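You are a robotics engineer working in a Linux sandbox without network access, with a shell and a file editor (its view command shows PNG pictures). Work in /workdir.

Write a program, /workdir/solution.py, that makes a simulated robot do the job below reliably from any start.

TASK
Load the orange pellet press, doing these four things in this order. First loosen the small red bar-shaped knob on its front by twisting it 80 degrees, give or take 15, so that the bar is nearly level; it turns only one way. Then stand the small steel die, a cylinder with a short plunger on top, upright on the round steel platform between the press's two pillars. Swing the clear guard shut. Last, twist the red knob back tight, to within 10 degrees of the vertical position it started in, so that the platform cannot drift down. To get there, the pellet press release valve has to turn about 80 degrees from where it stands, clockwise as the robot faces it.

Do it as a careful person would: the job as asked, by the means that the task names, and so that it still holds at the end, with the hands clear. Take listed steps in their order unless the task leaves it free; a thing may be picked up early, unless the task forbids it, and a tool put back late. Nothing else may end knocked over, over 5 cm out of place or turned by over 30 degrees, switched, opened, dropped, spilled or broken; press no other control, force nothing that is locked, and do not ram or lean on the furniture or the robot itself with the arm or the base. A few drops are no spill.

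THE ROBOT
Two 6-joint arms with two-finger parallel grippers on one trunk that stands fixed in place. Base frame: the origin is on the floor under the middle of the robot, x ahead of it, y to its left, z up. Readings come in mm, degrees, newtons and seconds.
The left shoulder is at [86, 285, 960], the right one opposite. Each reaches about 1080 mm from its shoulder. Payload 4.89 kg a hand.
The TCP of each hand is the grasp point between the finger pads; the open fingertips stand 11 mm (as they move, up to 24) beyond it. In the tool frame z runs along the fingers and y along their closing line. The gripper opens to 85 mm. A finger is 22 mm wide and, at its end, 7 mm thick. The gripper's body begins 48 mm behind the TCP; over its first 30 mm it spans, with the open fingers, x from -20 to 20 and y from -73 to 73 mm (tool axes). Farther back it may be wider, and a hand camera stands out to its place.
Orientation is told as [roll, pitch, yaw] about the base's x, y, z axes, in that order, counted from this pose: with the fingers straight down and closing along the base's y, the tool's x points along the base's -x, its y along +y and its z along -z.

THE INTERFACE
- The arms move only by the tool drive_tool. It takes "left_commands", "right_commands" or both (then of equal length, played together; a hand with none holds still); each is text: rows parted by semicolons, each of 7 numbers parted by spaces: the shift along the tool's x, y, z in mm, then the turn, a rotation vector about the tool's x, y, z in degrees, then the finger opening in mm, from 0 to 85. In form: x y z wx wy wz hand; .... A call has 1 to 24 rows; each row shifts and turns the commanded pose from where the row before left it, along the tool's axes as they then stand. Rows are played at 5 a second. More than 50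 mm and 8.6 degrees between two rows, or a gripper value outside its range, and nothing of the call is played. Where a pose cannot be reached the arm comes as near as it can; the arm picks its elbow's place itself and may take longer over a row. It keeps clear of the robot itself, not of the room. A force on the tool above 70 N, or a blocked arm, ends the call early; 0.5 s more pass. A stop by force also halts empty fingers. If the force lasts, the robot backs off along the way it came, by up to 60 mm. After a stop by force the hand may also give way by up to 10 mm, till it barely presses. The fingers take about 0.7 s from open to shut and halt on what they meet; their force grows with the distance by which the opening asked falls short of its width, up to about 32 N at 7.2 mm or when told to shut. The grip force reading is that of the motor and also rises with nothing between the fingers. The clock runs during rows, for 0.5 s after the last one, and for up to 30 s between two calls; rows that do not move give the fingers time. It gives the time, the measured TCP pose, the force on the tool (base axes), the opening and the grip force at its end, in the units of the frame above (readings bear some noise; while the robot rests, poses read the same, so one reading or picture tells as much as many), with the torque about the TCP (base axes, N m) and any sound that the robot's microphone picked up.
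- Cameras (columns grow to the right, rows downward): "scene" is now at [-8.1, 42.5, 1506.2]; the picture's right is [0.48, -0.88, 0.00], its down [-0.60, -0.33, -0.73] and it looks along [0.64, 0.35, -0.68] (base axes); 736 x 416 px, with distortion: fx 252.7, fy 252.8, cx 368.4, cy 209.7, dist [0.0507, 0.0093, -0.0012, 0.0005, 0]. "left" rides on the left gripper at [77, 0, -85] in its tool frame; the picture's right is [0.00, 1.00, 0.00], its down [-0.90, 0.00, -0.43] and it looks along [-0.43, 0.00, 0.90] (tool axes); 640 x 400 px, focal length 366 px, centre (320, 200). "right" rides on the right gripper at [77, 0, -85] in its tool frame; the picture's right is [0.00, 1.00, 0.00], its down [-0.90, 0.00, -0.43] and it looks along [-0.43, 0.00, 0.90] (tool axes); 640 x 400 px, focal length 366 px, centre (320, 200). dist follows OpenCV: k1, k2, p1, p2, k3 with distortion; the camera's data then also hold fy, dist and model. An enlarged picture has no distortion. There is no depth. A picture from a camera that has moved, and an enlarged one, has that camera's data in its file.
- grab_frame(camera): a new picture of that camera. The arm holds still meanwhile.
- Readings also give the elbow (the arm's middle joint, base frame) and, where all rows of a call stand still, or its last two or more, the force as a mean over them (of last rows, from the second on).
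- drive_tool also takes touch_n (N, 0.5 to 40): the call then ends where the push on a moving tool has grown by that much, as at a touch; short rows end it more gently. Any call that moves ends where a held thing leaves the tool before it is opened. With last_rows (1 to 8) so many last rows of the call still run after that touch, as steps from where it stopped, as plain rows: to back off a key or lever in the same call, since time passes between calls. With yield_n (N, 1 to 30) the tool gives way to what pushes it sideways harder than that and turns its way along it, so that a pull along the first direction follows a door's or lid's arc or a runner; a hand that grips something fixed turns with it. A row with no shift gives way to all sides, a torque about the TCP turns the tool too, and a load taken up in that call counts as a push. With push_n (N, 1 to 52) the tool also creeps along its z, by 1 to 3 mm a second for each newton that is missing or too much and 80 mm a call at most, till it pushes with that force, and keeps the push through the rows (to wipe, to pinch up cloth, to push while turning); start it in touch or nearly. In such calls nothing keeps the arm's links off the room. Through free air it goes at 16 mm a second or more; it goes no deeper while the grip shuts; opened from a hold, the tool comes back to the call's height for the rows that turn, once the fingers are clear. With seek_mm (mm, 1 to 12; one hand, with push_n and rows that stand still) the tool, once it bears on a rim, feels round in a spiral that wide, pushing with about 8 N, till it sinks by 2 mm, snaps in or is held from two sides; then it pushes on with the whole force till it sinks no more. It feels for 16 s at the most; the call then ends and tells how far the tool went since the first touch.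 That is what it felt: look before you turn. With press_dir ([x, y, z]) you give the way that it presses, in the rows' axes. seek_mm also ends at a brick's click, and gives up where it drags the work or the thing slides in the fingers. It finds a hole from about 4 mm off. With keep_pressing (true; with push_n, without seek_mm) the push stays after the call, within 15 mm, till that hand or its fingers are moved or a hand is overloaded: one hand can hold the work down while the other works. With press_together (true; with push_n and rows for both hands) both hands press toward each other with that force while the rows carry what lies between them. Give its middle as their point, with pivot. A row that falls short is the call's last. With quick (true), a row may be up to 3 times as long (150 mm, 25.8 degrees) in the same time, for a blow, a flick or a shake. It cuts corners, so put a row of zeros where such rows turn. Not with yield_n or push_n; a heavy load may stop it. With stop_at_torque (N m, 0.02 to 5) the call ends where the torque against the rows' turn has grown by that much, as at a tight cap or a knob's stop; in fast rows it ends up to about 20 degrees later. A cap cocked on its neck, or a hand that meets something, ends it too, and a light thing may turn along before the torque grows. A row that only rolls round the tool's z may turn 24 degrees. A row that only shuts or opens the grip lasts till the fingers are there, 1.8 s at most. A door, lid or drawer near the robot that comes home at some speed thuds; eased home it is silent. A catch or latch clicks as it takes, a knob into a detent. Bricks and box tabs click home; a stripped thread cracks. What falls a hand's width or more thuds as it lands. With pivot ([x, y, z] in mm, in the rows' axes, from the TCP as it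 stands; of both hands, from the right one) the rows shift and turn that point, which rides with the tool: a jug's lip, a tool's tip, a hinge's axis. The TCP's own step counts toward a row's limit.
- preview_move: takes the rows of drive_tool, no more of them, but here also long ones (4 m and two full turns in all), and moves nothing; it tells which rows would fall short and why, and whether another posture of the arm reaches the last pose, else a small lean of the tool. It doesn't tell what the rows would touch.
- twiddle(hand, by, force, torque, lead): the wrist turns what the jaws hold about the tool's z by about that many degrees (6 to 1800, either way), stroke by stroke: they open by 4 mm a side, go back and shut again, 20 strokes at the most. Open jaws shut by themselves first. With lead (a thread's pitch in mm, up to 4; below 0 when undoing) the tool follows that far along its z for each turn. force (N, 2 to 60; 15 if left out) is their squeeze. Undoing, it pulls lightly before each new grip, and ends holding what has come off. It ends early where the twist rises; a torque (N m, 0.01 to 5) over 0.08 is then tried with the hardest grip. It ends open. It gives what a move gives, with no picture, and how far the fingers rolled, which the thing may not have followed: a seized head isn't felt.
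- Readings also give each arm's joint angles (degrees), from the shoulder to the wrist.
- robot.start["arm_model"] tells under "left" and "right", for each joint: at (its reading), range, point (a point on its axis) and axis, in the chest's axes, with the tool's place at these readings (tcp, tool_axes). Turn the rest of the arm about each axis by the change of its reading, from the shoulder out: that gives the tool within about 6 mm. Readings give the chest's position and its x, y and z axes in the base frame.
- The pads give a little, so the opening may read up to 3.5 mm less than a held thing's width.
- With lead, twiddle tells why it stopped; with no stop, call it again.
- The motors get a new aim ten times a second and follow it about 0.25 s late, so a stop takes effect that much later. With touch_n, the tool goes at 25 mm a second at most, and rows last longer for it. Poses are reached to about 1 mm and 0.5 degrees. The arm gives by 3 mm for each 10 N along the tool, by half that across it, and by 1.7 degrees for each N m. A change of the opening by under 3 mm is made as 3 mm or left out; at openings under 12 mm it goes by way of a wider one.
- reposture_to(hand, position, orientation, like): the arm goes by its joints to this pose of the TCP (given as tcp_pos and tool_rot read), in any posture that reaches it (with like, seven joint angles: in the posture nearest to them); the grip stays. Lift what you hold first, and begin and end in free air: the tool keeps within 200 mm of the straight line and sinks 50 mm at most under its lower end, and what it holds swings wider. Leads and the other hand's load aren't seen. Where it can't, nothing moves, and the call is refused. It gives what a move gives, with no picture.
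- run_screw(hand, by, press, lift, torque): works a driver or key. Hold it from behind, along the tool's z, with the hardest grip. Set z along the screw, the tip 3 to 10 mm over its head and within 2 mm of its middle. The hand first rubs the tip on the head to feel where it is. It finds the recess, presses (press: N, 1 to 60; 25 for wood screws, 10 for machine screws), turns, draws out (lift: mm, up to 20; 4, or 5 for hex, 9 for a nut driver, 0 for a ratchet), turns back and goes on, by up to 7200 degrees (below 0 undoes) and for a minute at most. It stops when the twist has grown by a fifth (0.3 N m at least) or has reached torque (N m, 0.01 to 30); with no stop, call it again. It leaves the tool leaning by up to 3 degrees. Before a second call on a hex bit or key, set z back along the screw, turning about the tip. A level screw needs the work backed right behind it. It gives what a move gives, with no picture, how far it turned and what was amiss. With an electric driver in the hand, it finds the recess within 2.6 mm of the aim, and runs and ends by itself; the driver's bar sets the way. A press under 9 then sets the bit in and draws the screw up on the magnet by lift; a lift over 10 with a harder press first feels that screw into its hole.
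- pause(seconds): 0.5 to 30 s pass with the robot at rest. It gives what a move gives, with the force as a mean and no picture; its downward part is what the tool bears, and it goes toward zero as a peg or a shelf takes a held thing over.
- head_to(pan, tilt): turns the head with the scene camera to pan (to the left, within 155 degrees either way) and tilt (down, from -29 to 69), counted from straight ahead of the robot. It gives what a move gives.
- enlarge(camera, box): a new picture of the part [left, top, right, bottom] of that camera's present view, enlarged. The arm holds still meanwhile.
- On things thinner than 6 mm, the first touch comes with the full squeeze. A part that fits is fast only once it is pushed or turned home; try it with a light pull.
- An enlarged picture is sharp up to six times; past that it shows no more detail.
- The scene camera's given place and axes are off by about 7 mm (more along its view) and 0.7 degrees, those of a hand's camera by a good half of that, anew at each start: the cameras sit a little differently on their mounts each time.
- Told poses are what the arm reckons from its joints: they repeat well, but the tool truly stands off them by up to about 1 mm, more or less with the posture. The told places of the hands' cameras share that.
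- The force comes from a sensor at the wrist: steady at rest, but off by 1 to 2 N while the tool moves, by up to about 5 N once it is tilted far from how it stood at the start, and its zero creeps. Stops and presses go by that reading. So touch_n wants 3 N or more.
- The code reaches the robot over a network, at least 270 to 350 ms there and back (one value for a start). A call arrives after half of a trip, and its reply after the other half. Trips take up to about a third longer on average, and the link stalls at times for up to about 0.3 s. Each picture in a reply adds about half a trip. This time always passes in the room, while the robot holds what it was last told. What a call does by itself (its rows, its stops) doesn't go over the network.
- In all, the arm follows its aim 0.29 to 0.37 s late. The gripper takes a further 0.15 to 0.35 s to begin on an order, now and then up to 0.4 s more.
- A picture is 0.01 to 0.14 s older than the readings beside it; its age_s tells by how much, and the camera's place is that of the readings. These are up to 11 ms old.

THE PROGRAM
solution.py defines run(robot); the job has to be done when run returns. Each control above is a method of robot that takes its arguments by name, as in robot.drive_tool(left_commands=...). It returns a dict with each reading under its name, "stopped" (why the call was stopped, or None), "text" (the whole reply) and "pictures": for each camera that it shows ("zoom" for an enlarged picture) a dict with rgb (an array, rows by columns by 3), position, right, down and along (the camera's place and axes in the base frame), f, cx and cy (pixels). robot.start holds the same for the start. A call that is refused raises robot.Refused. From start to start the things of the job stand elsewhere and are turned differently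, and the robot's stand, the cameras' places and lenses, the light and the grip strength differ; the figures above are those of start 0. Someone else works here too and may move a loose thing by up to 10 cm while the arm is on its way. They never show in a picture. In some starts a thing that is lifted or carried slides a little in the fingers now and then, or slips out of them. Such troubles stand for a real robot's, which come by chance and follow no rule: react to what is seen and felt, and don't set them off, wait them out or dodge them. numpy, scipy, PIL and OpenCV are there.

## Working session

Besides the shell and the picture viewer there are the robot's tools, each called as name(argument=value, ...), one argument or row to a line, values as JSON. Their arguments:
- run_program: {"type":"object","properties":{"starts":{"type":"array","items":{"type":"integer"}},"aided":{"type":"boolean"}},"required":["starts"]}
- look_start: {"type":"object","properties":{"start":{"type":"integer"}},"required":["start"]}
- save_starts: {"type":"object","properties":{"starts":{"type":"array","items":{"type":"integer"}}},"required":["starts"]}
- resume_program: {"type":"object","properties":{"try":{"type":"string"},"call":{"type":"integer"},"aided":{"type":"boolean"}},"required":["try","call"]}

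Start 0 reads:
time: 0.0
left_tcp_pos: [432.9, 356.0, 1219.9]
left_tool_rot: [0.0, 0.0, 0.1]
left_contact_force: [0.0, 0.0, 0.0]
left_torque: [0.0, 0.0, 0.0]
left_grip_width: 85.1
left_finger_force: 0.1
left_joint angles: [-11.1, -17.3, 0.0, 93.1, 75.8, 90.0, -11.0]
left_elbow: [-63.2, 388.9, 1365.9]
right_tcp_pos: [387.7, -13.3, 1266.3]
right_tool_rot: [0.0, 0.0, 0.0]
right_contact_force: [0.0, 0.0, 0.0]
right_torque: [0.0, 0.0, 0.0]
right_grip_width: 85.1
right_finger_force: 0.0
right_joint angles: [36.3, 4.5, 0.0, 67.0, 71.4, 90.0, 36.3]
right_elbow: [82.9, -395.1, 1384.1]
chest position: [0.0, 0.1, 960.0]
chest axes: [[1.0, 0.0, 0.0], [0.0, 1.0, 0.0], [0.0, 0.0, 1.0]]
head pan, tilt: [28.6, 43.1]
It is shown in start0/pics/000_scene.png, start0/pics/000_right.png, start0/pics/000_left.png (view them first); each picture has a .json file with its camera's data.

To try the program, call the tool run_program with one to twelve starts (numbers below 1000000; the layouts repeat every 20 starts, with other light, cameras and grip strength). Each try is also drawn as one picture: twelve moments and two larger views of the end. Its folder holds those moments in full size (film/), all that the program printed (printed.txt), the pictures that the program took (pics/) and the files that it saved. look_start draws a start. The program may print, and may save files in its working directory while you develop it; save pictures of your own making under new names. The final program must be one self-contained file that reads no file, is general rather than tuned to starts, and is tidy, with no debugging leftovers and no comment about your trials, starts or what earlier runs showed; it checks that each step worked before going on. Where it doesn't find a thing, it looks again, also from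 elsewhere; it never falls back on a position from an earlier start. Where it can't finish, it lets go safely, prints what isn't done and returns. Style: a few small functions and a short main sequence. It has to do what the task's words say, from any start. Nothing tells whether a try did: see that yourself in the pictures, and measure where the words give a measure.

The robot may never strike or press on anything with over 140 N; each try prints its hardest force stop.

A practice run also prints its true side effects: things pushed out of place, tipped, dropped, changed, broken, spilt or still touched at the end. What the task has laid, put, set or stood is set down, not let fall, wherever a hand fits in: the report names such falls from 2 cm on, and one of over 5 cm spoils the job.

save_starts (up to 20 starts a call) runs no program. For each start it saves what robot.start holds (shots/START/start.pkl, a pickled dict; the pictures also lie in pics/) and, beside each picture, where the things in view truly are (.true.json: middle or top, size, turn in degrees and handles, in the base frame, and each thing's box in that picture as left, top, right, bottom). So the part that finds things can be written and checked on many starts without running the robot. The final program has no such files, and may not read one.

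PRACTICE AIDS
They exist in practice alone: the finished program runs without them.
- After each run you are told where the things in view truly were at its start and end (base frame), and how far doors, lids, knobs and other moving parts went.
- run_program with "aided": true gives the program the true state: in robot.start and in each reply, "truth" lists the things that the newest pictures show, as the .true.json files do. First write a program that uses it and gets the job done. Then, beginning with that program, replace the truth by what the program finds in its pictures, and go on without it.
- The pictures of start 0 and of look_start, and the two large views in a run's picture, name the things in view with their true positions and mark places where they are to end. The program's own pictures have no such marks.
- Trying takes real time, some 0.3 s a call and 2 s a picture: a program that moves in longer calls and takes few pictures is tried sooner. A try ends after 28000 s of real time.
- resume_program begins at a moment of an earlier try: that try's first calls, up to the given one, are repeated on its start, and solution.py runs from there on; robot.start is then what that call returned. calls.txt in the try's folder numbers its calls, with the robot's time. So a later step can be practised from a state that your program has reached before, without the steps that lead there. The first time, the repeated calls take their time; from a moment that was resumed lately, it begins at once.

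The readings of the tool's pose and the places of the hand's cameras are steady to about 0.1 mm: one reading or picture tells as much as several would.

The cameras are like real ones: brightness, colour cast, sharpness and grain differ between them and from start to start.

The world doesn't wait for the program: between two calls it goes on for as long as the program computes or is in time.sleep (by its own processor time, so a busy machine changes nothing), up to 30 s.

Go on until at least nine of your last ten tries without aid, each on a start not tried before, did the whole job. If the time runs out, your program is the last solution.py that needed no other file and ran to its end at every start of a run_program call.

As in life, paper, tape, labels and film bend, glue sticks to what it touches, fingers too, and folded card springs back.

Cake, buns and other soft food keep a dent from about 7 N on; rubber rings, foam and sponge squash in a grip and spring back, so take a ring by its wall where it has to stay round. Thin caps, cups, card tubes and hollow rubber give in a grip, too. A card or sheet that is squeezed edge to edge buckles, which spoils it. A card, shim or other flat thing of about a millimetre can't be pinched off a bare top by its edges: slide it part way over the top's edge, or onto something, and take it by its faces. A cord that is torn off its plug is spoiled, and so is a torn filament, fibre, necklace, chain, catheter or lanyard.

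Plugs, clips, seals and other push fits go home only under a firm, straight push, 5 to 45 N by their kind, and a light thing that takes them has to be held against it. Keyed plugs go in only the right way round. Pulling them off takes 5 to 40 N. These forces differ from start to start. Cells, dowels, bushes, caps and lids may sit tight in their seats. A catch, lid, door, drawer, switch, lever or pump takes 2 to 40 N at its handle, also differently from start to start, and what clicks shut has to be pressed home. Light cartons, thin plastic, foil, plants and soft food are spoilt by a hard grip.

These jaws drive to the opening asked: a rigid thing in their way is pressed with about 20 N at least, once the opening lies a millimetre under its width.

```bash
cd /workdir; ls -laR . | head -60; cat start0/pics/*.json
```

```text
.:
total 16
drwxr-xr-x  4 agent agent 4096 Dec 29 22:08 .
drwxr-xr-x 22 root  root  4096 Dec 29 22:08 ..
drwxr-xr-x  2 agent agent 4096 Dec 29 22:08 pics
drwxr-xr-x  3 agent agent 4096 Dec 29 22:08 start0

./pics:
total 8
drwxr-xr-x 2 agent agent 4096 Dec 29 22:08 .
drwxr-xr-x 4 agent agent 4096 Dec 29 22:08 ..

./start0:
total 12
drwxr-xr-x 3 agent agent 4096 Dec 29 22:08 .
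drwxr-xr-x 4 agent agent 4096 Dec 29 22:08 ..
drwxr-xr-x 2 agent agent 4096 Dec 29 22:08 pics

./start0/pics:
total 1008
drwxr-xr-x 2 agent agent   4096 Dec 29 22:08 .
drwxr-xr-x 3 agent agent   4096 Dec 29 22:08 ..
-rw-r--r-- 1 agent agent    193 Jan  1  1970 000_left.json
-rw-r--r-- 1 agent agent 311013 Jan  1  1970 000_left.png
-rw-r--r-- 1 agent agent    193 Jan  1  1970 000_right.json
-rw-r--r-- 1 agent agent 278495 Jan  1  1970 000_right.png
-rw-r--r-- 1 agent agent    272 Jan  1  1970 000_scene.json
-rw-r--r-- 1 agent agent 420659 Jan  1  1970 000_scene.png
{"position": [356.3, 355.5, 1304.7], "right": [-0.0016, 1.0, 0.0006], "down": [0.9029, 0.0011, 0.4299], "along": [0.4299, 0.0012, -0.9029], "f": 366.4, "cx": 320.0, "cy": 200.0, "age_s": 0.048}{"position": [310.3, -12.3, 1350.4], "right": [0.0001, 1.0, 0.0001], "down": [0.9027, -0.0001, 0.4303], "along": [0.4303, 0.0001, -0.9027], "f": 366.4, "cx": 320.0, "cy": 200.0, "age_s": 0.041}{"position": [-8.1, 42.5, 1506.2], "right": [0.4792, -0.8777, 0.0], "down": [-0.5998, -0.3274, -0.7301], "along": [0.6408, 0.3498, -0.6833], "f": 252.7, "cx": 368.4, "cy": 209.7, "fy": 252.8, "dist": [0.0507, 0.0093, -0.0012, 0.0005, 0], "model": "radial", "age_s": 0.042}
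```

View /workdir/start0/pics/000_scene.png

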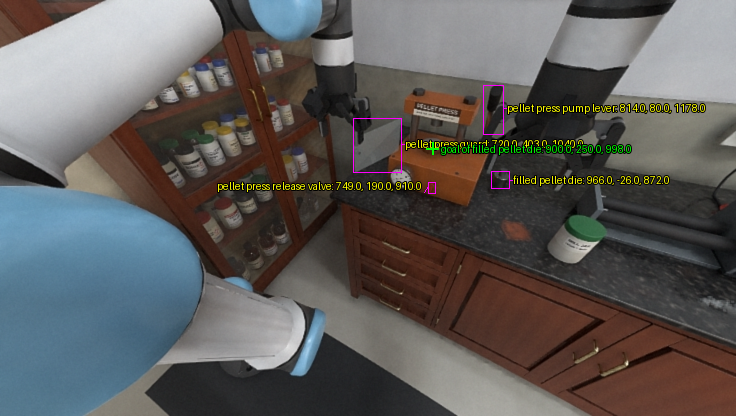

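View /workdir/start0/pics/000_right.png

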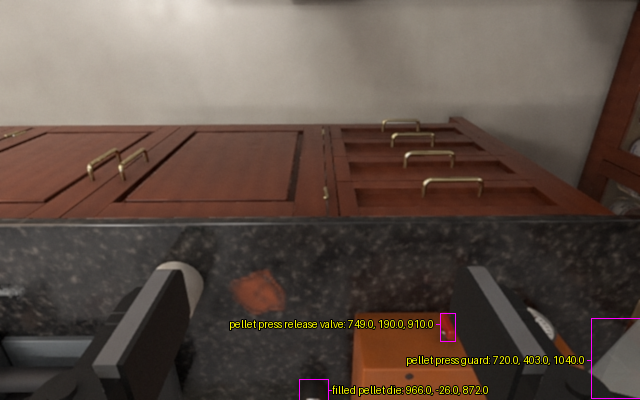

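View /workdir/start0/pics/000_left.png

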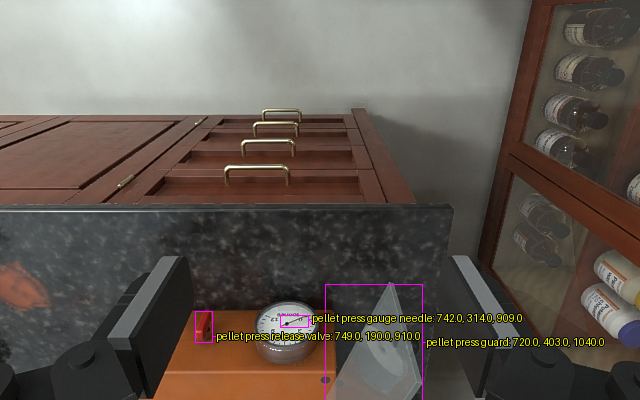

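save_starts(
  starts=[0,1,2,3,4,5,6,7,8,9,10,11,12,13,14,15,16,17,18,19],
)

```text
shots/0: start.pkl, pics/000_scene.true.json, pics/000_right.true.json, pics/000_left.true.json
shots/1: start.pkl, pics/000_scene.true.json, pics/000_right.true.json, pics/000_left.true.json
shots/2: start.pkl, pics/000_scene.true.json, pics/000_right.true.json, pics/000_left.true.json
shots/3: start.pkl, pics/000_scene.true.json, pics/000_right.true.json, pics/000_left.true.json
shots/4: start.pkl, pics/000_scene.true.json, pics/000_right.true.json, pics/000_left.true.json
shots/5: start.pkl, pics/000_scene.true.json, pics/000_right.true.json, pics/000_left.true.json
shots/6: start.pkl, pics/000_scene.true.json, pics/000_right.true.json, pics/000_left.true.json
shots/7: start.pkl, pics/000_scene.true.json, pics/000_right.true.json, pics/000_left.true.json
shots/8: start.pkl, pics/000_scene.true.json, pics/000_right.true.json, pics/000_left.true.json
shots/9: start.pkl, pics/000_scene.true.json, pics/000_right.true.json, pics/000_left.true.json
shots/10: start.pkl, pics/000_scene.true.json, pics/000_right.true.json, pics/000_left.true.json
shots/11: start.pkl, pics/000_scene.true.json, pics/000_right.true.json, pics/000_left.true.json
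shots/12: start.pkl, pics/000_scene.true.json, pics/000_right.true.json, pics/000_left.true.json
shots/13: start.pkl, pics/000_scene.true.json, pics/000_right.true.json, pics/000_left.true.json
shots/14: start.pkl, pics/000_scene.true.json, pics/000_right.true.json, pics/000_left.true.json
shots/15: start.pkl, pics/000_scene.true.json, pics/000_right.true.json, pics/000_left.true.json
shots/16: start.pkl, pics/000_scene.true.json, pics/000_right.true.json, pics/000_left.true.json
shots/17: start.pkl, pics/000_scene.true.json, pics/000_right.true.json, pics/000_left.true.json
shots/18: start.pkl, pics/000_scene.true.json, pics/000_right.true.json, pics/000_left.true.json
shots/19: start.pkl, pics/000_scene.true.json, pics/000_right.true.json, pics/000_left.true.json
```

```bash
cd /workdir; ls -la shots/0 shots/0/pics; cat shots/0/pics/*.true.json; python3 -c "
import pickle
s=pickle.load(open('shots/0/start.pkl','rb'))
for k,v in s.items():
    if k=='pictures':
        for c,p in v.items(): print(c,{a:(b if a!='rgb' else b.shape) for a,b in p.items()})
    else: print(k,':',v)
"; nproc; free -g; python3 -V; pip list 2>/dev/null
```

```text
shots/0:
total 2416
drwxr-xr-x  3 agent agent    4096 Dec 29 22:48 .
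drwxr-xr-x 22 agent agent    4096 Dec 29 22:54 ..
drwxr-xr-x  2 agent agent    4096 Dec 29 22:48 pics
-rw-r--r--  1 agent agent 2459320 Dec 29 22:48 start.pkl

shots/0/pics:
total 1056
drwxr-xr-x 2 agent agent   4096 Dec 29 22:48 .
drwxr-xr-x 3 agent agent   4096 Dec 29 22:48 ..
-rw-r--r-- 1 agent agent    193 Jan  1  1970 000_left.json
-rw-r--r-- 1 agent agent 321812 Jan  1  1970 000_left.png
-rw-r--r-- 1 agent agent   1206 Jan  1  1970 000_left.true.json
-rw-r--r-- 1 agent agent    193 Jan  1  1970 000_right.json
-rw-r--r-- 1 agent agent 288898 Jan  1  1970 000_right.png
-rw-r--r-- 1 agent agent   1206 Jan  1  1970 000_right.true.json
-rw-r--r-- 1 agent agent    272 Jan  1  1970 000_scene.json
-rw-r--r-- 1 agent agent 433720 Jan  1  1970 000_scene.png
-rw-r--r-- 1 agent agent   1234 Jan  1  1970 000_scene.true.json
{"time_s": 0.0, "things": [{"name": "pellet press release valve", "centre": [749.0, 190.0, 910.0], "handles": [[744.0, 190.0, 910.0]], "moves": "turns", "axis": [1.0, 0.0, 0.0], "pivot": [770.0, 190.0, 910.0], "now": 0.0, "shut_open": [0.0, 90.0], "box": [195, 311, 212, 342]}, {"name": "filled pellet die", "centre": [966.0, -26.0, 872.0], "size": [56.0, 56.0, 45.0], "yaw": 93.0, "tilt": 0, "foot_top_z": [850.0, 895.0]}, {"name": "pellet press ram", "top": [900.0, 250.0, 998.0], "size": [50.0, 50.0], "yaw": -90.0}, {"name": "pellet press guard", "centre": [720.0, 403.0, 1040.0], "handles": [[649.0, 450.0, 1040.0]], "moves": "turns", "axis": [0.0, 0.0, -1.0], "pivot": [828.0, 363.0, 850.0], "now": 110.0, "shut_open": [0.0, 110.0], "box": [325, 284, 422, 400]}, {"name": "pellet press gauge needle", "centre": [742.0, 314.0, 909.0], "moves": "turns", "axis": [1.0, 0.0, 0.0], "pivot": [744.0, 310.0, 912.0], "now": -0.0, "shut_open": [0.0, 245.0], "box": [280, 315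, 308, 327]}, {"name": "pellet press pump lever", "centre": [814.0, 80.0, 1178.0], "handles": [[745.0, 80.0, 1242.0]], "moves": "turns", "axis": [0.0, -1.0, 0.0], "pivot": [990.0, 80.0, 1015.0], "now": -0.0, "shut_open": [0.0, 32.0]}]}{"time_s": 0.0, "things": [{"name": "pellet press release valve", "centre": [749.0, 190.0, 910.0], "handles": [[744.0, 190.0, 910.0]], "moves": "turns", "axis": [1.0, 0.0, 0.0], "pivot": [770.0, 190.0, 910.0], "now": 0.0, "shut_open": [0.0, 90.0], "box": [440, 313, 455, 341]}, {"name": "filled pellet die", "centre": [966.0, -26.0, 872.0], "size": [56.0, 56.0, 45.0], "yaw": 93.0, "tilt": 0, "foot_top_z": [850.0, 895.0], "box": [299, 379, 328, 400]}, {"name": "pellet press ram", "top": [900.0, 250.0, 998.0], "size": [50.0, 50.0], "yaw": -90.0}, {"name": "pellet press guard", "centre": [720.0, 403.0, 1040.0], "handles": [[649.0, 450.0, 1040.0]], "moves": "turns", "axis": [0.0, 0.0, -1.0], "pivot": [828.0, 363.0, 850.0], "now": 110.0, "shut_open": [0.0, 110.0], "box": [591, 318, 640, 398]}, {"name": "pellet press gauge needle", "centre": [742.0, 314.0, 909.0], "moves": "turns", "axis": [1.0, 0.0, 0.0], "pivot": [744.0, 310.0, 912.0], "now": -0.0, "shut_open": [0.0, 245.0]}, {"name": "pellet press pump lever", "centre": [814.0, 80.0, 1178.0], "handles": [[745.0, 80.0, 1242.0]], "moves": "turns", "axis": [0.0, -1.0, 0.0], "pivot": [990.0, 80.0, 1015.0], "now": -0.0, "shut_open": [0.0, 32.0]}]}{"time_s": 0.0, "things": [{"name": "pellet press release valve", "centre": [749.0, 190.0, 910.0], "handles": [[744.0, 190.0, 910.0]], "moves": "turns", "axis": [1.0, 0.0, 0.0], "pivot": [770.0, 190.0, 910.0], "now": 0.0, "shut_open": [0.0, 90.0], "box": [428, 182, 435, 193]}, {"name": "filled pellet die", "centre": [966.0, -26.0, 872.0], "size": [56.0, 56.0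, 45.0], "yaw": 93.0, "tilt": 0, "foot_top_z": [850.0, 895.0], "box": [491, 171, 509, 188]}, {"name": "pellet press ram", "top": [900.0, 250.0, 998.0], "size": [50.0, 50.0], "yaw": -90.0}, {"name": "pellet press guard", "centre": [720.0, 403.0, 1040.0], "handles": [[649.0, 450.0, 1040.0]], "moves": "turns", "axis": [0.0, 0.0, -1.0], "pivot": [828.0, 363.0, 850.0], "now": 110.0, "shut_open": [0.0, 110.0], "box": [353, 118, 401, 172]}, {"name": "pellet press gauge needle", "centre": [742.0, 314.0, 909.0], "moves": "turns", "axis": [1.0, 0.0, 0.0], "pivot": [744.0, 310.0, 912.0], "now": -0.0, "shut_open": [0.0, 245.0]}, {"name": "pellet press pump lever", "centre": [814.0, 80.0, 1178.0], "handles": [[745.0, 80.0, 1242.0]], "moves": "turns", "axis": [0.0, -1.0, 0.0], "pivot": [990.0, 80.0, 1015.0], "now": -0.0, "shut_open": [0.0, 32.0], "box": [483, 85, 503, 134]}]}stopped : None
text : time: 0.0
left_tcp_pos: [432.9, 356.0, 1219.9]
left_tool_rot: [0.0, 0.0, 0.1]
left_contact_force: [0.0, 0.0, 0.0]
left_torque: [0.0, 0.0, 0.0]
left_grip_width: 85.1
left_finger_force: 0.1
left_joint angles: [-11.1, -17.3, 0.0, 93.1, 75.8, 90.0, -11.0]
left_elbow: [-63.2, 388.9, 1365.9]
right_tcp_pos: [387.7, -13.3, 1266.3]
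right_tool_rot: [0.0, 0.0, 0.0]
right_contact_force: [0.0, 0.0, 0.0]
right_torque: [0.0, 0.0, 0.0]
right_grip_width: 85.1
right_finger_force: 0.0
right_joint angles: [36.3, 4.5, 0.0, 67.0, 71.4, 90.0, 36.3]
right_elbow: [82.9, -395.1, 1384.1]
chest position: [0.0, 0.1, 960.0]
chest axes: [[1.0, 0.0, 0.0], [0.0, 1.0, 0.0], [0.0, 0.0, 1.0]]
head pan, tilt: [28.6, 43.1]
time : 0.0
left_tcp_pos : [432.9, 356.0, 1219.9]
left_tool_rot : [0.0, 0.0, 0.1]
left_contact_force : [0.0, 0.0, 0.0]
left_torque : [0.0, 0.0, 0.0]
left_grip_width : 85.1
left_finger_force : 0.1
left_joint angles : [-11.1, -17.3, 0.0, 93.1, 75.8, 90.0, -11.0]
left_elbow : [-63.2, 388.9, 1365.9]
right_tcp_pos : [387.7, -13.3, 1266.3]
right_tool_rot : [0.0, 0.0, 0.0]
right_contact_force : [0.0, 0.0, 0.0]
right_torque : [0.0, 0.0, 0.0]
right_grip_width : 85.1
right_finger_force : 0.0
right_joint angles : [36.3, 4.5, 0.0, 67.0, 71.4, 90.0, 36.3]
right_elbow : [82.9, -395.1, 1384.1]
chest position : [0.0, 0.1, 960.0]
chest axes : [[1.0, 0.0, 0.0], [0.0, 1.0, 0.0], [0.0, 0.0, 1.0]]
head pan, tilt : [28.6, 43.1]
scene {'position': array([  -8.1,   42.5, 1506.2]), 'right': array([ 0.4792, -0.8777,  0.    ]), 'down': array([-0.5998, -0.3274, -0.7301]), 'along': array([ 0.6408,  0.3498, -0.6833]), 'f': 252.7, 'cx': 368.4, 'cy': 209.7, 'fy': 252.8, 'dist': array([ 0.0507,  0.0093, -0.0012,  0.0005,  0.    ]), 'model': 'radial', 'age_s': 0.042, 'rgb': (416, 736, 3)}
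right {'position': array([ 310.3,  -12.3, 1350.4]), 'right': array([1.e-04, 1.e+00, 1.e-04]), 'down': array([ 9.027e-01, -1.000e-04,  4.303e-01]), 'along': array([ 4.303e-01,  1.000e-04, -9.027e-01]), 'f': 366.4, 'cx': 320.0, 'cy': 200.0, 'age_s': 0.041, 'rgb': (400, 640, 3)}
left {'position': array([ 356.3,  355.5, 1304.7]), 'right': array([-1.6e-03,  1.0e+00,  6.0e-04]), 'down': array([0.9029, 0.0011, 0.4299]), 'along': array([ 0.4299,  0.0012, -0.9029]), 'f': 366.4, 'cx': 320.0, 'cy': 200.0, 'age_s': 0.048, 'rgb': (400, 640, 3)}
arm_model : {'left': {'at': [-11.07, -17.28, 0.0, 93.08, 75.77, 89.99, -10.99], 'range': [[-170.0, 170.0], [-95.0, 112.0], [0.0, 0.0], [2.0, 164.0], [-66.0, 273.0], [-170.0, 170.0], [-175.0, 175.0]], 'point': [[60.0, 420.0, 0.0], [86.5, 284.6, 0.0], [86.5, 284.6, 0.0], [-62.5, 388.9, 405.8], [310.4, 461.8, 502.0], [334.8, 337.2, 502.0], [432.9, 356.4, 402.0]], 'axis': [[0.0, 0.0, -1.0], [-0.192, 0.9814, 0.0], [0.0, 0.0, 0.0], [-0.192, 0.9814, 0.0], [0.192, -0.9814, 0.0], [0.9814, 0.192, -0.0004], [0.0003, 0.0003, 1.0]], 'slides': [False, False, False, False, False, False, False], 'tcp': [432.8, 356.3, 259.9], 'tool_axes': [[-1.0, -0.0014, 0.0003], [-0.0014, 1.0, -0.0003], [-0.0003, -0.0003, -1.0]]}, 'right': {'at': [36.29, 4.46, 0.0, 66.99, 71.44, 90.03, 36.29], 'range': [[-170.0, 170.0], [-95.0, 112.0], [0.0, 0.0], [2.0, 164.0], [-66.0, 273.0], [-170.0, 170.0], [-175.0, 175.0]], 'point': [[60.0, -420.0, 0.0], [-21.7, -308.8, 0.0], [-21.7, -308.8, 0.0], [82.5, -394.8, 423.7], [382.1, -174.8, 548.4], [306.9, -72.5, 548.4], [387.5, -13.3, 448.4]], 'axis': [[0.0, 0.0, 1.0], [-0.5918, 0.8061, 0.0], [0.0, 0.0, 0.0], [-0.5918, 0.8061, 0.0], [0.5918, -0.8061, 0.0], [-0.8061, -0.5918, 0.0002], [0.0001, -0.0005, -1.0]], 'slides': [False, False, False,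 False, False, False, False], 'tcp': [387.6, -13.4, 306.3], 'tool_axes': [[-1.0, 0.0002, -0.0001], [0.0002, 1.0, -0.0005], [0.0001, -0.0005, -1.0]]}}
2
               total        used        free      shared  buff/cache   available
Mem:               3           0           3           0           0           3
Swap:              0           0           0
Python 3.13.15
```

```bash
cd /workdir; python3 -c "
import pickle,json
for i in range(20):
    s=pickle.load(open(f'shots/{i}/start.pkl','rb'))
    t={}
    for c in ['scene','left','right']:
        for x in json.load(open(f'shots/{i}/pics/000_{c}.true.json'))['things']:
            t.setdefault(x['name'],x)
    print(i,'L',s['left_tcp_pos'],s['left_tool_rot'],'R',s['right_tcp_pos'],s['right_tool_rot'],'head',s['head pan, tilt'],'chest',s['chest position'])
    for n,x in t.items():
        print('    ',n,{k:v for k,v in x.items() if k not in('name','box','moves','shut_open')})
"
python3 -c "
from PIL import Image
for k in range(2):
    W=Image.new('RGB',(736*2,416*5))
    for j in range(10):
        W.paste(Image.open(f'/workdir/shots/{k*10+j}/pics/000_scene.png'),(736*(j%2),416*(j//2)))
    W.save(f'/tmp/m{k}.png')
"; python3 -c "import cv2,scipy,numpy;print(cv2.__version__,scipy.__version__,numpy.__version__)"
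```

```text
0 L [432.9, 356.0, 1219.9] [0.0, 0.0, 0.1] R [387.7, -13.3, 1266.3] [0.0, 0.0, 0.0] head [28.6, 43.1] chest [0.0, 0.1, 960.0]
     pellet press release valve {'centre': [749.0, 190.0, 910.0], 'handles': [[744.0, 190.0, 910.0]], 'axis': [1.0, 0.0, 0.0], 'pivot': [770.0, 190.0, 910.0], 'now': 0.0}
     filled pellet die {'centre': [966.0, -26.0, 872.0], 'size': [56.0, 56.0, 45.0], 'yaw': 93.0, 'tilt': 0, 'foot_top_z': [850.0, 895.0]}
     pellet press ram {'top': [900.0, 250.0, 998.0], 'size': [50.0, 50.0], 'yaw': -90.0}
     pellet press guard {'centre': [720.0, 403.0, 1040.0], 'handles': [[649.0, 450.0, 1040.0]], 'axis': [0.0, 0.0, -1.0], 'pivot': [828.0, 363.0, 850.0], 'now': 110.0}
     pellet press gauge needle {'centre': [742.0, 314.0, 909.0], 'axis': [1.0, 0.0, 0.0], 'pivot': [744.0, 310.0, 912.0], 'now': -0.0}
     pellet press pump lever {'centre': [814.0, 80.0, 1178.0], 'handles': [[745.0, 80.0, 1242.0]], 'axis': [0.0, -1.0, 0.0], 'pivot': [990.0, 80.0, 1015.0], 'now': -0.0}
1 L [350.1, 438.0, 1307.6] [0.0, 0.0, 0.0] R [386.5, 37.1, 1214.5] [-0.2, -0.1, -0.1] head [60.2, 30.6] chest [-0.2, -0.1, 959.9]
     pellet press release valve {'centre': [325.0, 664.0, 910.0], 'handles': [[321.0, 660.0, 910.0]], 'axis': [0.71, 0.71, 0.0], 'pivot': [340.0, 679.0, 910.0], 'now': 0.0}
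     filled pellet die {'centre': [671.0, 428.0, 872.0], 'size': [56.0, 56.0, 45.0], 'yaw': 45.0, 'tilt': 0, 'foot_top_z': [850.0, 895.0]}
     pellet press ram {'top': [389.0, 813.0, 998.0], 'size': [50.0, 50.0], 'yaw': -45.0}
     pellet press guard {'centre': [154.0, 794.0, 1040.0], 'handles': [[70.0, 777.0, 1040.0]], 'axis': [0.0, 0.0, -1.0], 'pivot': [258.0, 842.0, 850.0], 'now': 110.0}
     pellet press pump lever {'centre': [449.0, 632.0, 1178.0], 'handles': [[400.0, 583.0, 1242.0]], 'axis': [0.71, -0.71, 0.0], 'pivot': [573.0, 756.0, 1015.0], 'now': -0.0}
2 L [509.4, 330.6, 1236.9] [0.0, 0.0, 0.0] R [386.0, -39.4, 1275.0] [0.0, 0.0, 0.1] head [6.1, 39.6] chest [0.1, 0.1, 960.1]
     pellet press release valve {'centre': [599.0, 140.0, 910.0], 'handles': [[594.0, 140.0, 910.0]], 'axis': [1.0, 0.0, 0.0], 'pivot': [620.0, 140.0, 910.0], 'now': 0.0}
     filled pellet die {'centre': [654.0, -278.0, 872.0], 'size': [56.0, 56.0, 45.0], 'yaw': 43.0, 'tilt': 0, 'foot_top_z': [850.0, 895.0]}
     pellet press ram {'top': [750.0, 200.0, 998.0], 'size': [50.0, 50.0], 'yaw': -90.0}
     pellet press guard {'centre': [570.0, 353.0, 1040.0], 'handles': [[499.0, 400.0, 1040.0]], 'axis': [0.0, 0.0, -1.0], 'pivot': [678.0, 313.0, 850.0], 'now': 110.0}
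     pellet press pump lever {'centre': [664.0, 30.0, 1178.0], 'handles': [[595.0, 30.0, 1242.0]], 'axis': [0.0, -1.0, 0.0], 'pivot': [840.0, 30.0, 1015.0], 'now': -0.0}
     pellet press gauge needle {'centre': [592.0, 264.0, 909.0], 'axis': [1.0, 0.0, 0.0], 'pivot': [594.0, 260.0, 912.0], 'now': -0.0}
     pellet press {'centre': [737.0, 165.0, 1013.0], 'size': [330.0, 286.0, 326.0], 'yaw': -90.0, 'tilt': 0, 'foot_top_z': [850.0, 1176.0]}
3 L [385.1, 276.7, 1318.6] [0.0, 0.0, 0.0] R [386.8, -34.1, 1189.7] [0.0, 0.0, 0.0] head [21.3, 38.3] chest [0.1, -0.1, 960.0]
     pellet press release valve {'centre': [749.0, 240.0, 910.0], 'handles': [[744.0, 240.0, 910.0]], 'axis': [1.0, 0.0, 0.0], 'pivot': [770.0, 240.0, 910.0], 'now': 0.0}
     filled pellet die {'centre': [838.0, -136.0, 872.0], 'size': [56.0, 56.0, 45.0], 'yaw': -80.0, 'tilt': 0, 'foot_top_z': [850.0, 895.0]}
     pellet press ram {'top': [900.0, 300.0, 998.0], 'size': [50.0, 50.0], 'yaw': -90.0}
     pellet press guard {'centre': [720.0, 453.0, 1040.0], 'handles': [[649.0, 500.0, 1040.0]], 'axis': [0.0, 0.0, -1.0], 'pivot': [828.0, 413.0, 850.0], 'now': 110.0}
4 L [374.2, 291.3, 1311.9] [0.0, -0.2, 0.1] R [384.2, -54.1, 1224.8] [-0.1, 0.0, 0.0] head [2.8, 31.9] chest [-0.2, 0.1, 959.9]
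     pellet press release valve {'centre': [799.0, 140.0, 910.0], 'handles': [[794.0, 140.0, 910.0]], 'axis': [1.0, 0.0, 0.0], 'pivot': [820.0, 140.0, 910.0], 'now': 0.0}
     filled pellet die {'centre': [989.0, -252.0, 872.0], 'size': [56.0, 56.0, 45.0], 'yaw': 102.0, 'tilt': 0, 'foot_top_z': [850.0, 895.0]}
     pellet press ram {'top': [950.0, 200.0, 998.0], 'size': [50.0, 50.0], 'yaw': -90.0}
     pellet press guard {'centre': [770.0, 353.0, 1040.0], 'handles': [[699.0, 400.0, 1040.0]], 'axis': [0.0, 0.0, -1.0], 'pivot': [878.0, 313.0, 850.0], 'now': 110.0}
5 L [516.6, 419.6, 1245.6] [-0.2, 0.0, -0.1] R [372.8, -107.0, 1240.3] [0.0, 0.0, 0.0] head [13.5, 34.1] chest [-0.0, -0.0, 960.1]
     pellet press release valve {'centre': [799.0, 140.0, 910.0], 'handles': [[794.0, 140.0, 910.0]], 'axis': [1.0, 0.0, 0.0], 'pivot': [820.0, 140.0, 910.0], 'now': 0.0}
     filled pellet die {'centre': [1051.0, -72.0, 872.0], 'size': [56.0, 56.0, 45.0], 'yaw': 35.0, 'tilt': 0, 'foot_top_z': [850.0, 895.0]}
     pellet press ram {'top': [950.0, 200.0, 998.0], 'size': [50.0, 50.0], 'yaw': -90.0}
     pellet press guard {'centre': [770.0, 353.0, 1040.0], 'handles': [[699.0, 400.0, 1040.0]], 'axis': [0.0, 0.0, -1.0], 'pivot': [878.0, 313.0, 850.0], 'now': 110.0}
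6 L [446.0, 339.7, 1284.1] [0.0, 0.0, 0.0] R [385.7, -41.8, 1252.8] [0.0, 0.0, 0.0] head [25.7, 39.7] chest [-0.0, -0.0, 960.1]
     pellet press release valve {'centre': [849.0, 190.0, 910.0], 'handles': [[844.0, 190.0, 910.0]], 'axis': [1.0, 0.0, 0.0], 'pivot': [870.0, 190.0, 910.0], 'now': 0.0}
     filled pellet die {'centre': [948.0, -91.0, 872.0], 'size': [56.0, 56.0, 45.0], 'yaw': 54.0, 'tilt': 0, 'foot_top_z': [850.0, 895.0]}
     pellet press ram {'top': [1000.0, 250.0, 998.0], 'size': [50.0, 50.0], 'yaw': -90.0}
     pellet press guard {'centre': [820.0, 403.0, 1040.0], 'handles': [[749.0, 450.0, 1040.0]], 'axis': [0.0, 0.0, -1.0], 'pivot': [928.0, 363.0, 850.0], 'now': 110.0}
7 L [490.1, 374.2, 1210.3] [0.0, 0.1, 0.0] R [458.3, -124.1, 1189.9] [0.0, 0.0, -0.1] head [22.1, 31.7] chest [0.2, 0.0, 959.9]
     pellet press release valve {'centre': [749.0, 140.0, 910.0], 'handles': [[744.0, 140.0, 910.0]], 'axis': [1.0, 0.0, 0.0], 'pivot': [770.0, 140.0, 910.0], 'now': 0.0}
     filled pellet die {'centre': [920.0, -61.0, 872.0], 'size': [56.0, 56.0, 45.0], 'yaw': -55.0, 'tilt': 0, 'foot_top_z': [850.0, 895.0]}
     pellet press ram {'top': [900.0, 200.0, 998.0], 'size': [50.0, 50.0], 'yaw': -90.0}
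     pellet press guard {'centre': [720.0, 353.0, 1040.0], 'handles': [[649.0, 400.0, 1040.0]], 'axis': [0.0, 0.0, -1.0], 'pivot': [828.0, 313.0, 850.0], 'now': 110.0}
     pellet press pump lever {'centre': [814.0, 30.0, 1178.0], 'handles': [[745.0, 30.0, 1242.0]], 'axis': [0.0, -1.0, 0.0], 'pivot': [990.0, 30.0, 1015.0], 'now': -0.0}
     pellet press gauge needle {'centre': [742.0, 264.0, 909.0], 'axis': [1.0, 0.0, 0.0], 'pivot': [744.0, 260.0, 912.0], 'now': -0.0}
     milling jar {'centre': [700.0, -300.0, 910.0], 'size': [84.0, 84.0, 120.0], 'yaw': -90.0, 'tilt': 0, 'foot_top_z': [850.0, 970.0]}
8 L [470.3, 305.4, 1241.4] [0.0, 0.0, 0.0] R [383.8, -56.2, 1285.4] [0.0, 0.0, 0.0] head [11.1, 36.9] chest [-0.1, 0.0, 960.1]
     pellet press release valve {'centre': [799.0, 140.0, 910.0], 'handles': [[794.0, 140.0, 910.0]], 'axis': [1.0, 0.0, 0.0], 'pivot': [820.0, 140.0, 910.0], 'now': 0.0}
     filled pellet die {'centre': [841.0, -175.0, 872.0], 'size': [56.0, 56.0, 45.0], 'yaw': -36.0, 'tilt': 0, 'foot_top_z': [850.0, 895.0]}
     pellet press ram {'top': [950.0, 200.0, 998.0], 'size': [50.0, 50.0], 'yaw': -90.0}
     pellet press guard {'centre': [770.0, 353.0, 1040.0], 'handles': [[699.0, 400.0, 1040.0]], 'axis': [0.0, 0.0, -1.0], 'pivot': [878.0, 313.0, 850.0], 'now': 110.0}
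9 L [468.0, 308.6, 1223.5] [0.0, 0.1, 0.0] R [379.3, -85.4, 1266.9] [0.0, 0.0, -0.1] head [6.4, 31.8] chest [-0.0, -0.2, 960.1]
     pellet press release valve {'centre': [899.0, 140.0, 910.0], 'handles': [[894.0, 140.0, 910.0]], 'axis': [1.0, 0.0, 0.0], 'pivot': [920.0, 140.0, 910.0], 'now': 0.0}
     filled pellet die {'centre': [938.0, -136.0, 872.0], 'size': [56.0, 56.0, 45.0], 'yaw': 54.0, 'tilt': 0, 'foot_top_z': [850.0, 895.0]}
     pellet press ram {'top': [1050.0, 200.0, 998.0], 'size': [50.0, 50.0], 'yaw': -90.0}
     pellet press guard {'centre': [870.0, 353.0, 1040.0], 'handles': [[799.0, 400.0, 1040.0]], 'axis': [0.0, 0.0, -1.0], 'pivot': [978.0, 313.0, 850.0], 'now': 110.0}
10 L [370.3, 296.5, 1315.8] [0.0, 0.0, 0.0] R [374.3, -103.1, 1284.3] [0.0, 0.0, 0.0] head [12.7, 26.6] chest [-0.0, -0.0, 960.1]
     pellet press release valve {'centre': [749.0, 140.0, 910.0], 'handles': [[744.0, 140.0, 910.0]], 'axis': [1.0, 0.0, 0.0], 'pivot': [770.0, 140.0, 910.0], 'now': 0.0}
     filled pellet die {'centre': [963.0, -233.0, 872.0], 'size': [56.0, 56.0, 45.0], 'yaw': -123.0, 'tilt': 0, 'foot_top_z': [850.0, 895.0]}
     pellet press ram {'top': [900.0, 200.0, 998.0], 'size': [50.0, 50.0], 'yaw': -90.0}
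     pellet press guard {'centre': [720.0, 353.0, 1040.0], 'handles': [[649.0, 400.0, 1040.0]], 'axis': [0.0, 0.0, -1.0], 'pivot': [828.0, 313.0, 850.0], 'now': 110.0}
11 L [428.6, 361.6, 1292.2] [0.0, 0.0, 0.0] R [385.6, -44.1, 1258.0] [0.0, 0.0, 0.0] head [-2.3, 39.9] chest [-0.0, 0.1, 959.9]
     pellet press release valve {'centre': [749.0, 140.0, 910.0], 'handles': [[744.0, 140.0, 910.0]], 'axis': [1.0, 0.0, 0.0], 'pivot': [770.0, 140.0, 910.0], 'now': 0.0}
     filled pellet die {'centre': [925.0, -141.0, 872.0], 'size': [56.0, 56.0, 45.0], 'yaw': 155.0, 'tilt': 0, 'foot_top_z': [850.0, 895.0]}
     pellet press ram {'top': [900.0, 200.0, 998.0], 'size': [50.0, 50.0], 'yaw': -90.0}
     pellet press guard {'centre': [720.0, 353.0, 1040.0], 'handles': [[649.0, 400.0, 1040.0]], 'axis': [0.0, 0.0, -1.0], 'pivot': [828.0, 313.0, 850.0], 'now': 110.0}
     pellet press pump lever {'centre': [814.0, 30.0, 1178.0], 'handles': [[745.0, 30.0, 1242.0]], 'axis': [0.0, -1.0, 0.0], 'pivot': [990.0, 30.0, 1015.0], 'now': -0.0}
12 L [428.3, 361.4, 1291.3] [0.0, 0.1, 0.0] R [387.6, 16.4, 1268.0] [0.0, 0.0, 0.0] head [12.0, 34.9] chest [-0.0, 0.0, 960.0]
     pellet press release valve {'centre': [599.0, 240.0, 910.0], 'handles': [[594.0, 240.0, 910.0]], 'axis': [1.0, 0.0, 0.0], 'pivot': [620.0, 240.0, 910.0], 'now': 0.0}
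     filled pellet die {'centre': [680.0, -106.0, 872.0], 'size': [56.0, 56.0, 45.0], 'yaw': -118.0, 'tilt': 0, 'foot_top_z': [850.0, 895.0]}
     pellet press ram {'top': [750.0, 300.0, 998.0], 'size': [50.0, 50.0], 'yaw': -90.0}
     pellet press guard {'centre': [570.0, 453.0, 1040.0], 'handles': [[499.0, 500.0, 1040.0]], 'axis': [0.0, 0.0, -1.0], 'pivot': [678.0, 413.0, 850.0], 'now': 110.0}
     pellet press pump lever {'centre': [664.0, 130.0, 1178.0], 'handles': [[595.0, 130.0, 1242.0]], 'axis': [0.0, -1.0, 0.0], 'pivot': [840.0, 130.0, 1015.0], 'now': -0.0}
     pellet press gauge needle {'centre': [592.0, 364.0, 909.0], 'axis': [1.0, 0.0, 0.0], 'pivot': [594.0, 360.0, 912.0], 'now': -0.0}
     milling jar {'centre': [550.0, -200.0, 910.0], 'size': [84.0, 84.0, 120.0], 'yaw': -90.0, 'tilt': 0, 'foot_top_z': [850.0, 970.0]}
13 L [383.6, 278.9, 1283.5] [0.0, 0.0, 0.0] R [377.3, -90.7, 1252.0] [0.0, 0.0, 0.0] head [24.5, 37.2] chest [0.0, -0.1, 960.2]
     pellet press release valve {'centre': [749.0, 90.0, 910.0], 'handles': [[744.0, 90.0, 910.0]], 'axis': [1.0, 0.0, 0.0], 'pivot': [770.0, 90.0, 910.0], 'now': 0.0}
     filled pellet die {'centre': [956.0, -127.0, 872.0], 'size': [56.0, 56.0, 45.0], 'yaw': 145.0, 'tilt': 0, 'foot_top_z': [850.0, 895.0]}
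     pellet press ram {'top': [900.0, 150.0, 998.0], 'size': [50.0, 50.0], 'yaw': -90.0}
     pellet press guard {'centre': [720.0, 303.0, 1040.0], 'handles': [[649.0, 350.0, 1040.0]], 'axis': [0.0, 0.0, -1.0], 'pivot': [828.0, 263.0, 850.0], 'now': 110.0}
     pellet press pump lever {'centre': [814.0, -20.0, 1178.0], 'handles': [[745.0, -20.0, 1242.0]], 'axis': [0.0, -1.0, 0.0], 'pivot': [990.0, -20.0, 1015.0], 'now': -0.0}
14 L [357.7, 311.3, 1313.0] [0.0, -0.1, 0.0] R [386.3, -32.7, 1276.5] [0.0, -0.1, 0.0] head [-1.8, 26.3] chest [0.2, 0.1, 959.9]
     pellet press release valve {'centre': [749.0, 190.0, 910.0], 'handles': [[744.0, 190.0, 910.0]], 'axis': [1.0, 0.0, 0.0], 'pivot': [770.0, 190.0, 910.0], 'now': 0.0}
     filled pellet die {'centre': [776.0, -135.0, 872.0], 'size': [56.0, 56.0, 45.0], 'yaw': 96.0, 'tilt': 0, 'foot_top_z': [850.0, 895.0]}
     pellet press ram {'top': [900.0, 250.0, 998.0], 'size': [50.0, 50.0], 'yaw': -90.0}
     pellet press guard {'centre': [720.0, 403.0, 1040.0], 'handles': [[649.0, 450.0, 1040.0]], 'axis': [0.0, 0.0, -1.0], 'pivot': [828.0, 363.0, 850.0], 'now': 110.0}
15 L [415.7, 375.7, 1242.0] [0.0, 0.0, 0.0] R [387.7, -12.5, 1190.1] [0.0, 0.0, -0.1] head [23.5, 22.9] chest [-0.1, 0.1, 960.0]
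     pellet press release valve {'centre': [749.0, 240.0, 910.0], 'handles': [[744.0, 240.0, 910.0]], 'axis': [1.0, 0.0, 0.0], 'pivot': [770.0, 240.0, 910.0], 'now': 0.0}
     filled pellet die {'centre': [839.0, -137.0, 872.0], 'size': [56.0, 56.0, 45.0], 'yaw': -12.0, 'tilt': 0, 'foot_top_z': [850.0, 895.0]}
     pellet press ram {'top': [900.0, 300.0, 998.0], 'size': [50.0, 50.0], 'yaw': -90.0}
     pellet press guard {'centre': [720.0, 453.0, 1040.0], 'handles': [[649.0, 500.0, 1040.0]], 'axis': [0.0, 0.0, -1.0], 'pivot': [828.0, 413.0, 850.0], 'now': 110.0}
     pellet press pump lever {'centre': [814.0, 130.0, 1178.0], 'handles': [[745.0, 130.0, 1242.0]], 'axis': [0.0, -1.0, 0.0], 'pivot': [990.0, 130.0, 1015.0], 'now': -0.0}
16 L [459.7, 320.6, 1267.3] [0.0, 0.0, 0.1] R [387.5, -10.8, 1240.9] [0.0, 0.0, 0.0] head [14.0, 36.6] chest [0.2, -0.1, 960.1]
     pellet press release valve {'centre': [749.0, 190.0, 910.0], 'handles': [[744.0, 190.0, 910.0]], 'axis': [1.0, 0.0, 0.0], 'pivot': [770.0, 190.0, 910.0], 'now': 0.0}
     filled pellet die {'centre': [862.0, -17.0, 872.0], 'size': [56.0, 56.0, 45.0], 'yaw': 160.0, 'tilt': 0, 'foot_top_z': [850.0, 895.0]}
     pellet press ram {'top': [900.0, 250.0, 998.0], 'size': [50.0, 50.0], 'yaw': -90.0}
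     pellet press guard {'centre': [720.0, 403.0, 1040.0], 'handles': [[649.0, 450.0, 1040.0]], 'axis': [0.0, 0.0, -1.0], 'pivot': [828.0, 363.0, 850.0], 'now': 110.0}
     pellet press pump lever {'centre': [814.0, 80.0, 1178.0], 'handles': [[745.0, 80.0, 1242.0]], 'axis': [0.0, -1.0, 0.0], 'pivot': [990.0, 80.0, 1015.0], 'now': -0.0}
17 L [467.2, 309.9, 1254.5] [0.0, 0.0, 0.0] R [379.2, -81.4, 1285.7] [0.0, -0.1, 0.1] head [18.2, 27.9] chest [0.1, -0.1, 960.1]
     pellet press release valve {'centre': [749.0, 190.0, 910.0], 'handles': [[744.0, 190.0, 910.0]], 'axis': [1.0, 0.0, 0.0], 'pivot': [770.0, 190.0, 910.0], 'now': 0.0}
     filled pellet die {'centre': [967.0, -30.0, 872.0], 'size': [56.0, 56.0, 45.0], 'yaw': 173.0, 'tilt': 0, 'foot_top_z': [850.0, 895.0]}
     pellet press ram {'top': [900.0, 250.0, 998.0], 'size': [50.0, 50.0], 'yaw': -90.0}
     pellet press guard {'centre': [720.0, 403.0, 1040.0], 'handles': [[649.0, 450.0, 1040.0]], 'axis': [0.0, 0.0, -1.0], 'pivot': [828.0, 363.0, 850.0], 'now': 110.0}
     pellet press pump lever {'centre': [814.0, 80.0, 1178.0], 'handles': [[745.0, 80.0, 1242.0]], 'axis': [0.0, -1.0, 0.0], 'pivot': [990.0, 80.0, 1015.0], 'now': -0.0}
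     pellet press gauge needle {'centre': [742.0, 314.0, 909.0], 'axis': [1.0, 0.0, 0.0], 'pivot': [744.0, 310.0, 912.0], 'now': -0.0}
18 L [343.7, 181.2, 1307.1] [0.0, 0.1, 0.0] R [377.8, -89.5, 1283.7] [0.1, 0.0, -0.1] head [4.1, 39.3] chest [0.0, 0.1, 960.1]
     pellet press release valve {'centre': [799.0, 140.0, 910.0], 'handles': [[794.0, 140.0, 910.0]], 'axis': [1.0, 0.0, 0.0], 'pivot': [820.0, 140.0, 910.0], 'now': 0.0}
     filled pellet die {'centre': [980.0, -245.0, 872.0], 'size': [56.0, 56.0, 45.0], 'yaw': -131.0, 'tilt': 0, 'foot_top_z': [850.0, 895.0]}
     pellet press ram {'top': [950.0, 200.0, 998.0], 'size': [50.0, 50.0], 'yaw': -90.0}
     pellet press guard {'centre': [770.0, 353.0, 1040.0], 'handles': [[699.0, 400.0, 1040.0]], 'axis': [0.0, 0.0, -1.0], 'pivot': [878.0, 313.0, 850.0], 'now': 110.0}
19 L [390.8, 401.6, 1303.3] [0.0, 0.1, 0.0] R [386.0, -35.9, 1189.9] [0.1, -0.1, 0.0] head [9.1, 27.4] chest [0.0, 0.1, 960.1]
     pellet press release valve {'centre': [749.0, 240.0, 910.0], 'handles': [[744.0, 240.0, 910.0]], 'axis': [1.0, 0.0, 0.0], 'pivot': [770.0, 240.0, 910.0], 'now': 0.0}
     filled pellet die {'centre': [795.0, -27.0, 872.0], 'size': [56.0, 56.0, 45.0], 'yaw': -35.0, 'tilt': 0, 'foot_top_z': [850.0, 895.0]}
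     pellet press ram {'top': [900.0, 300.0, 998.0], 'size': [50.0, 50.0], 'yaw': -90.0}
     pellet press guard {'centre': [720.0, 453.0, 1040.0], 'handles': [[649.0, 500.0, 1040.0]], 'axis': [0.0, 0.0, -1.0], 'pivot': [828.0, 413.0, 850.0], 'now': 110.0}
4.12.0 1.16.1 2.3.5
```

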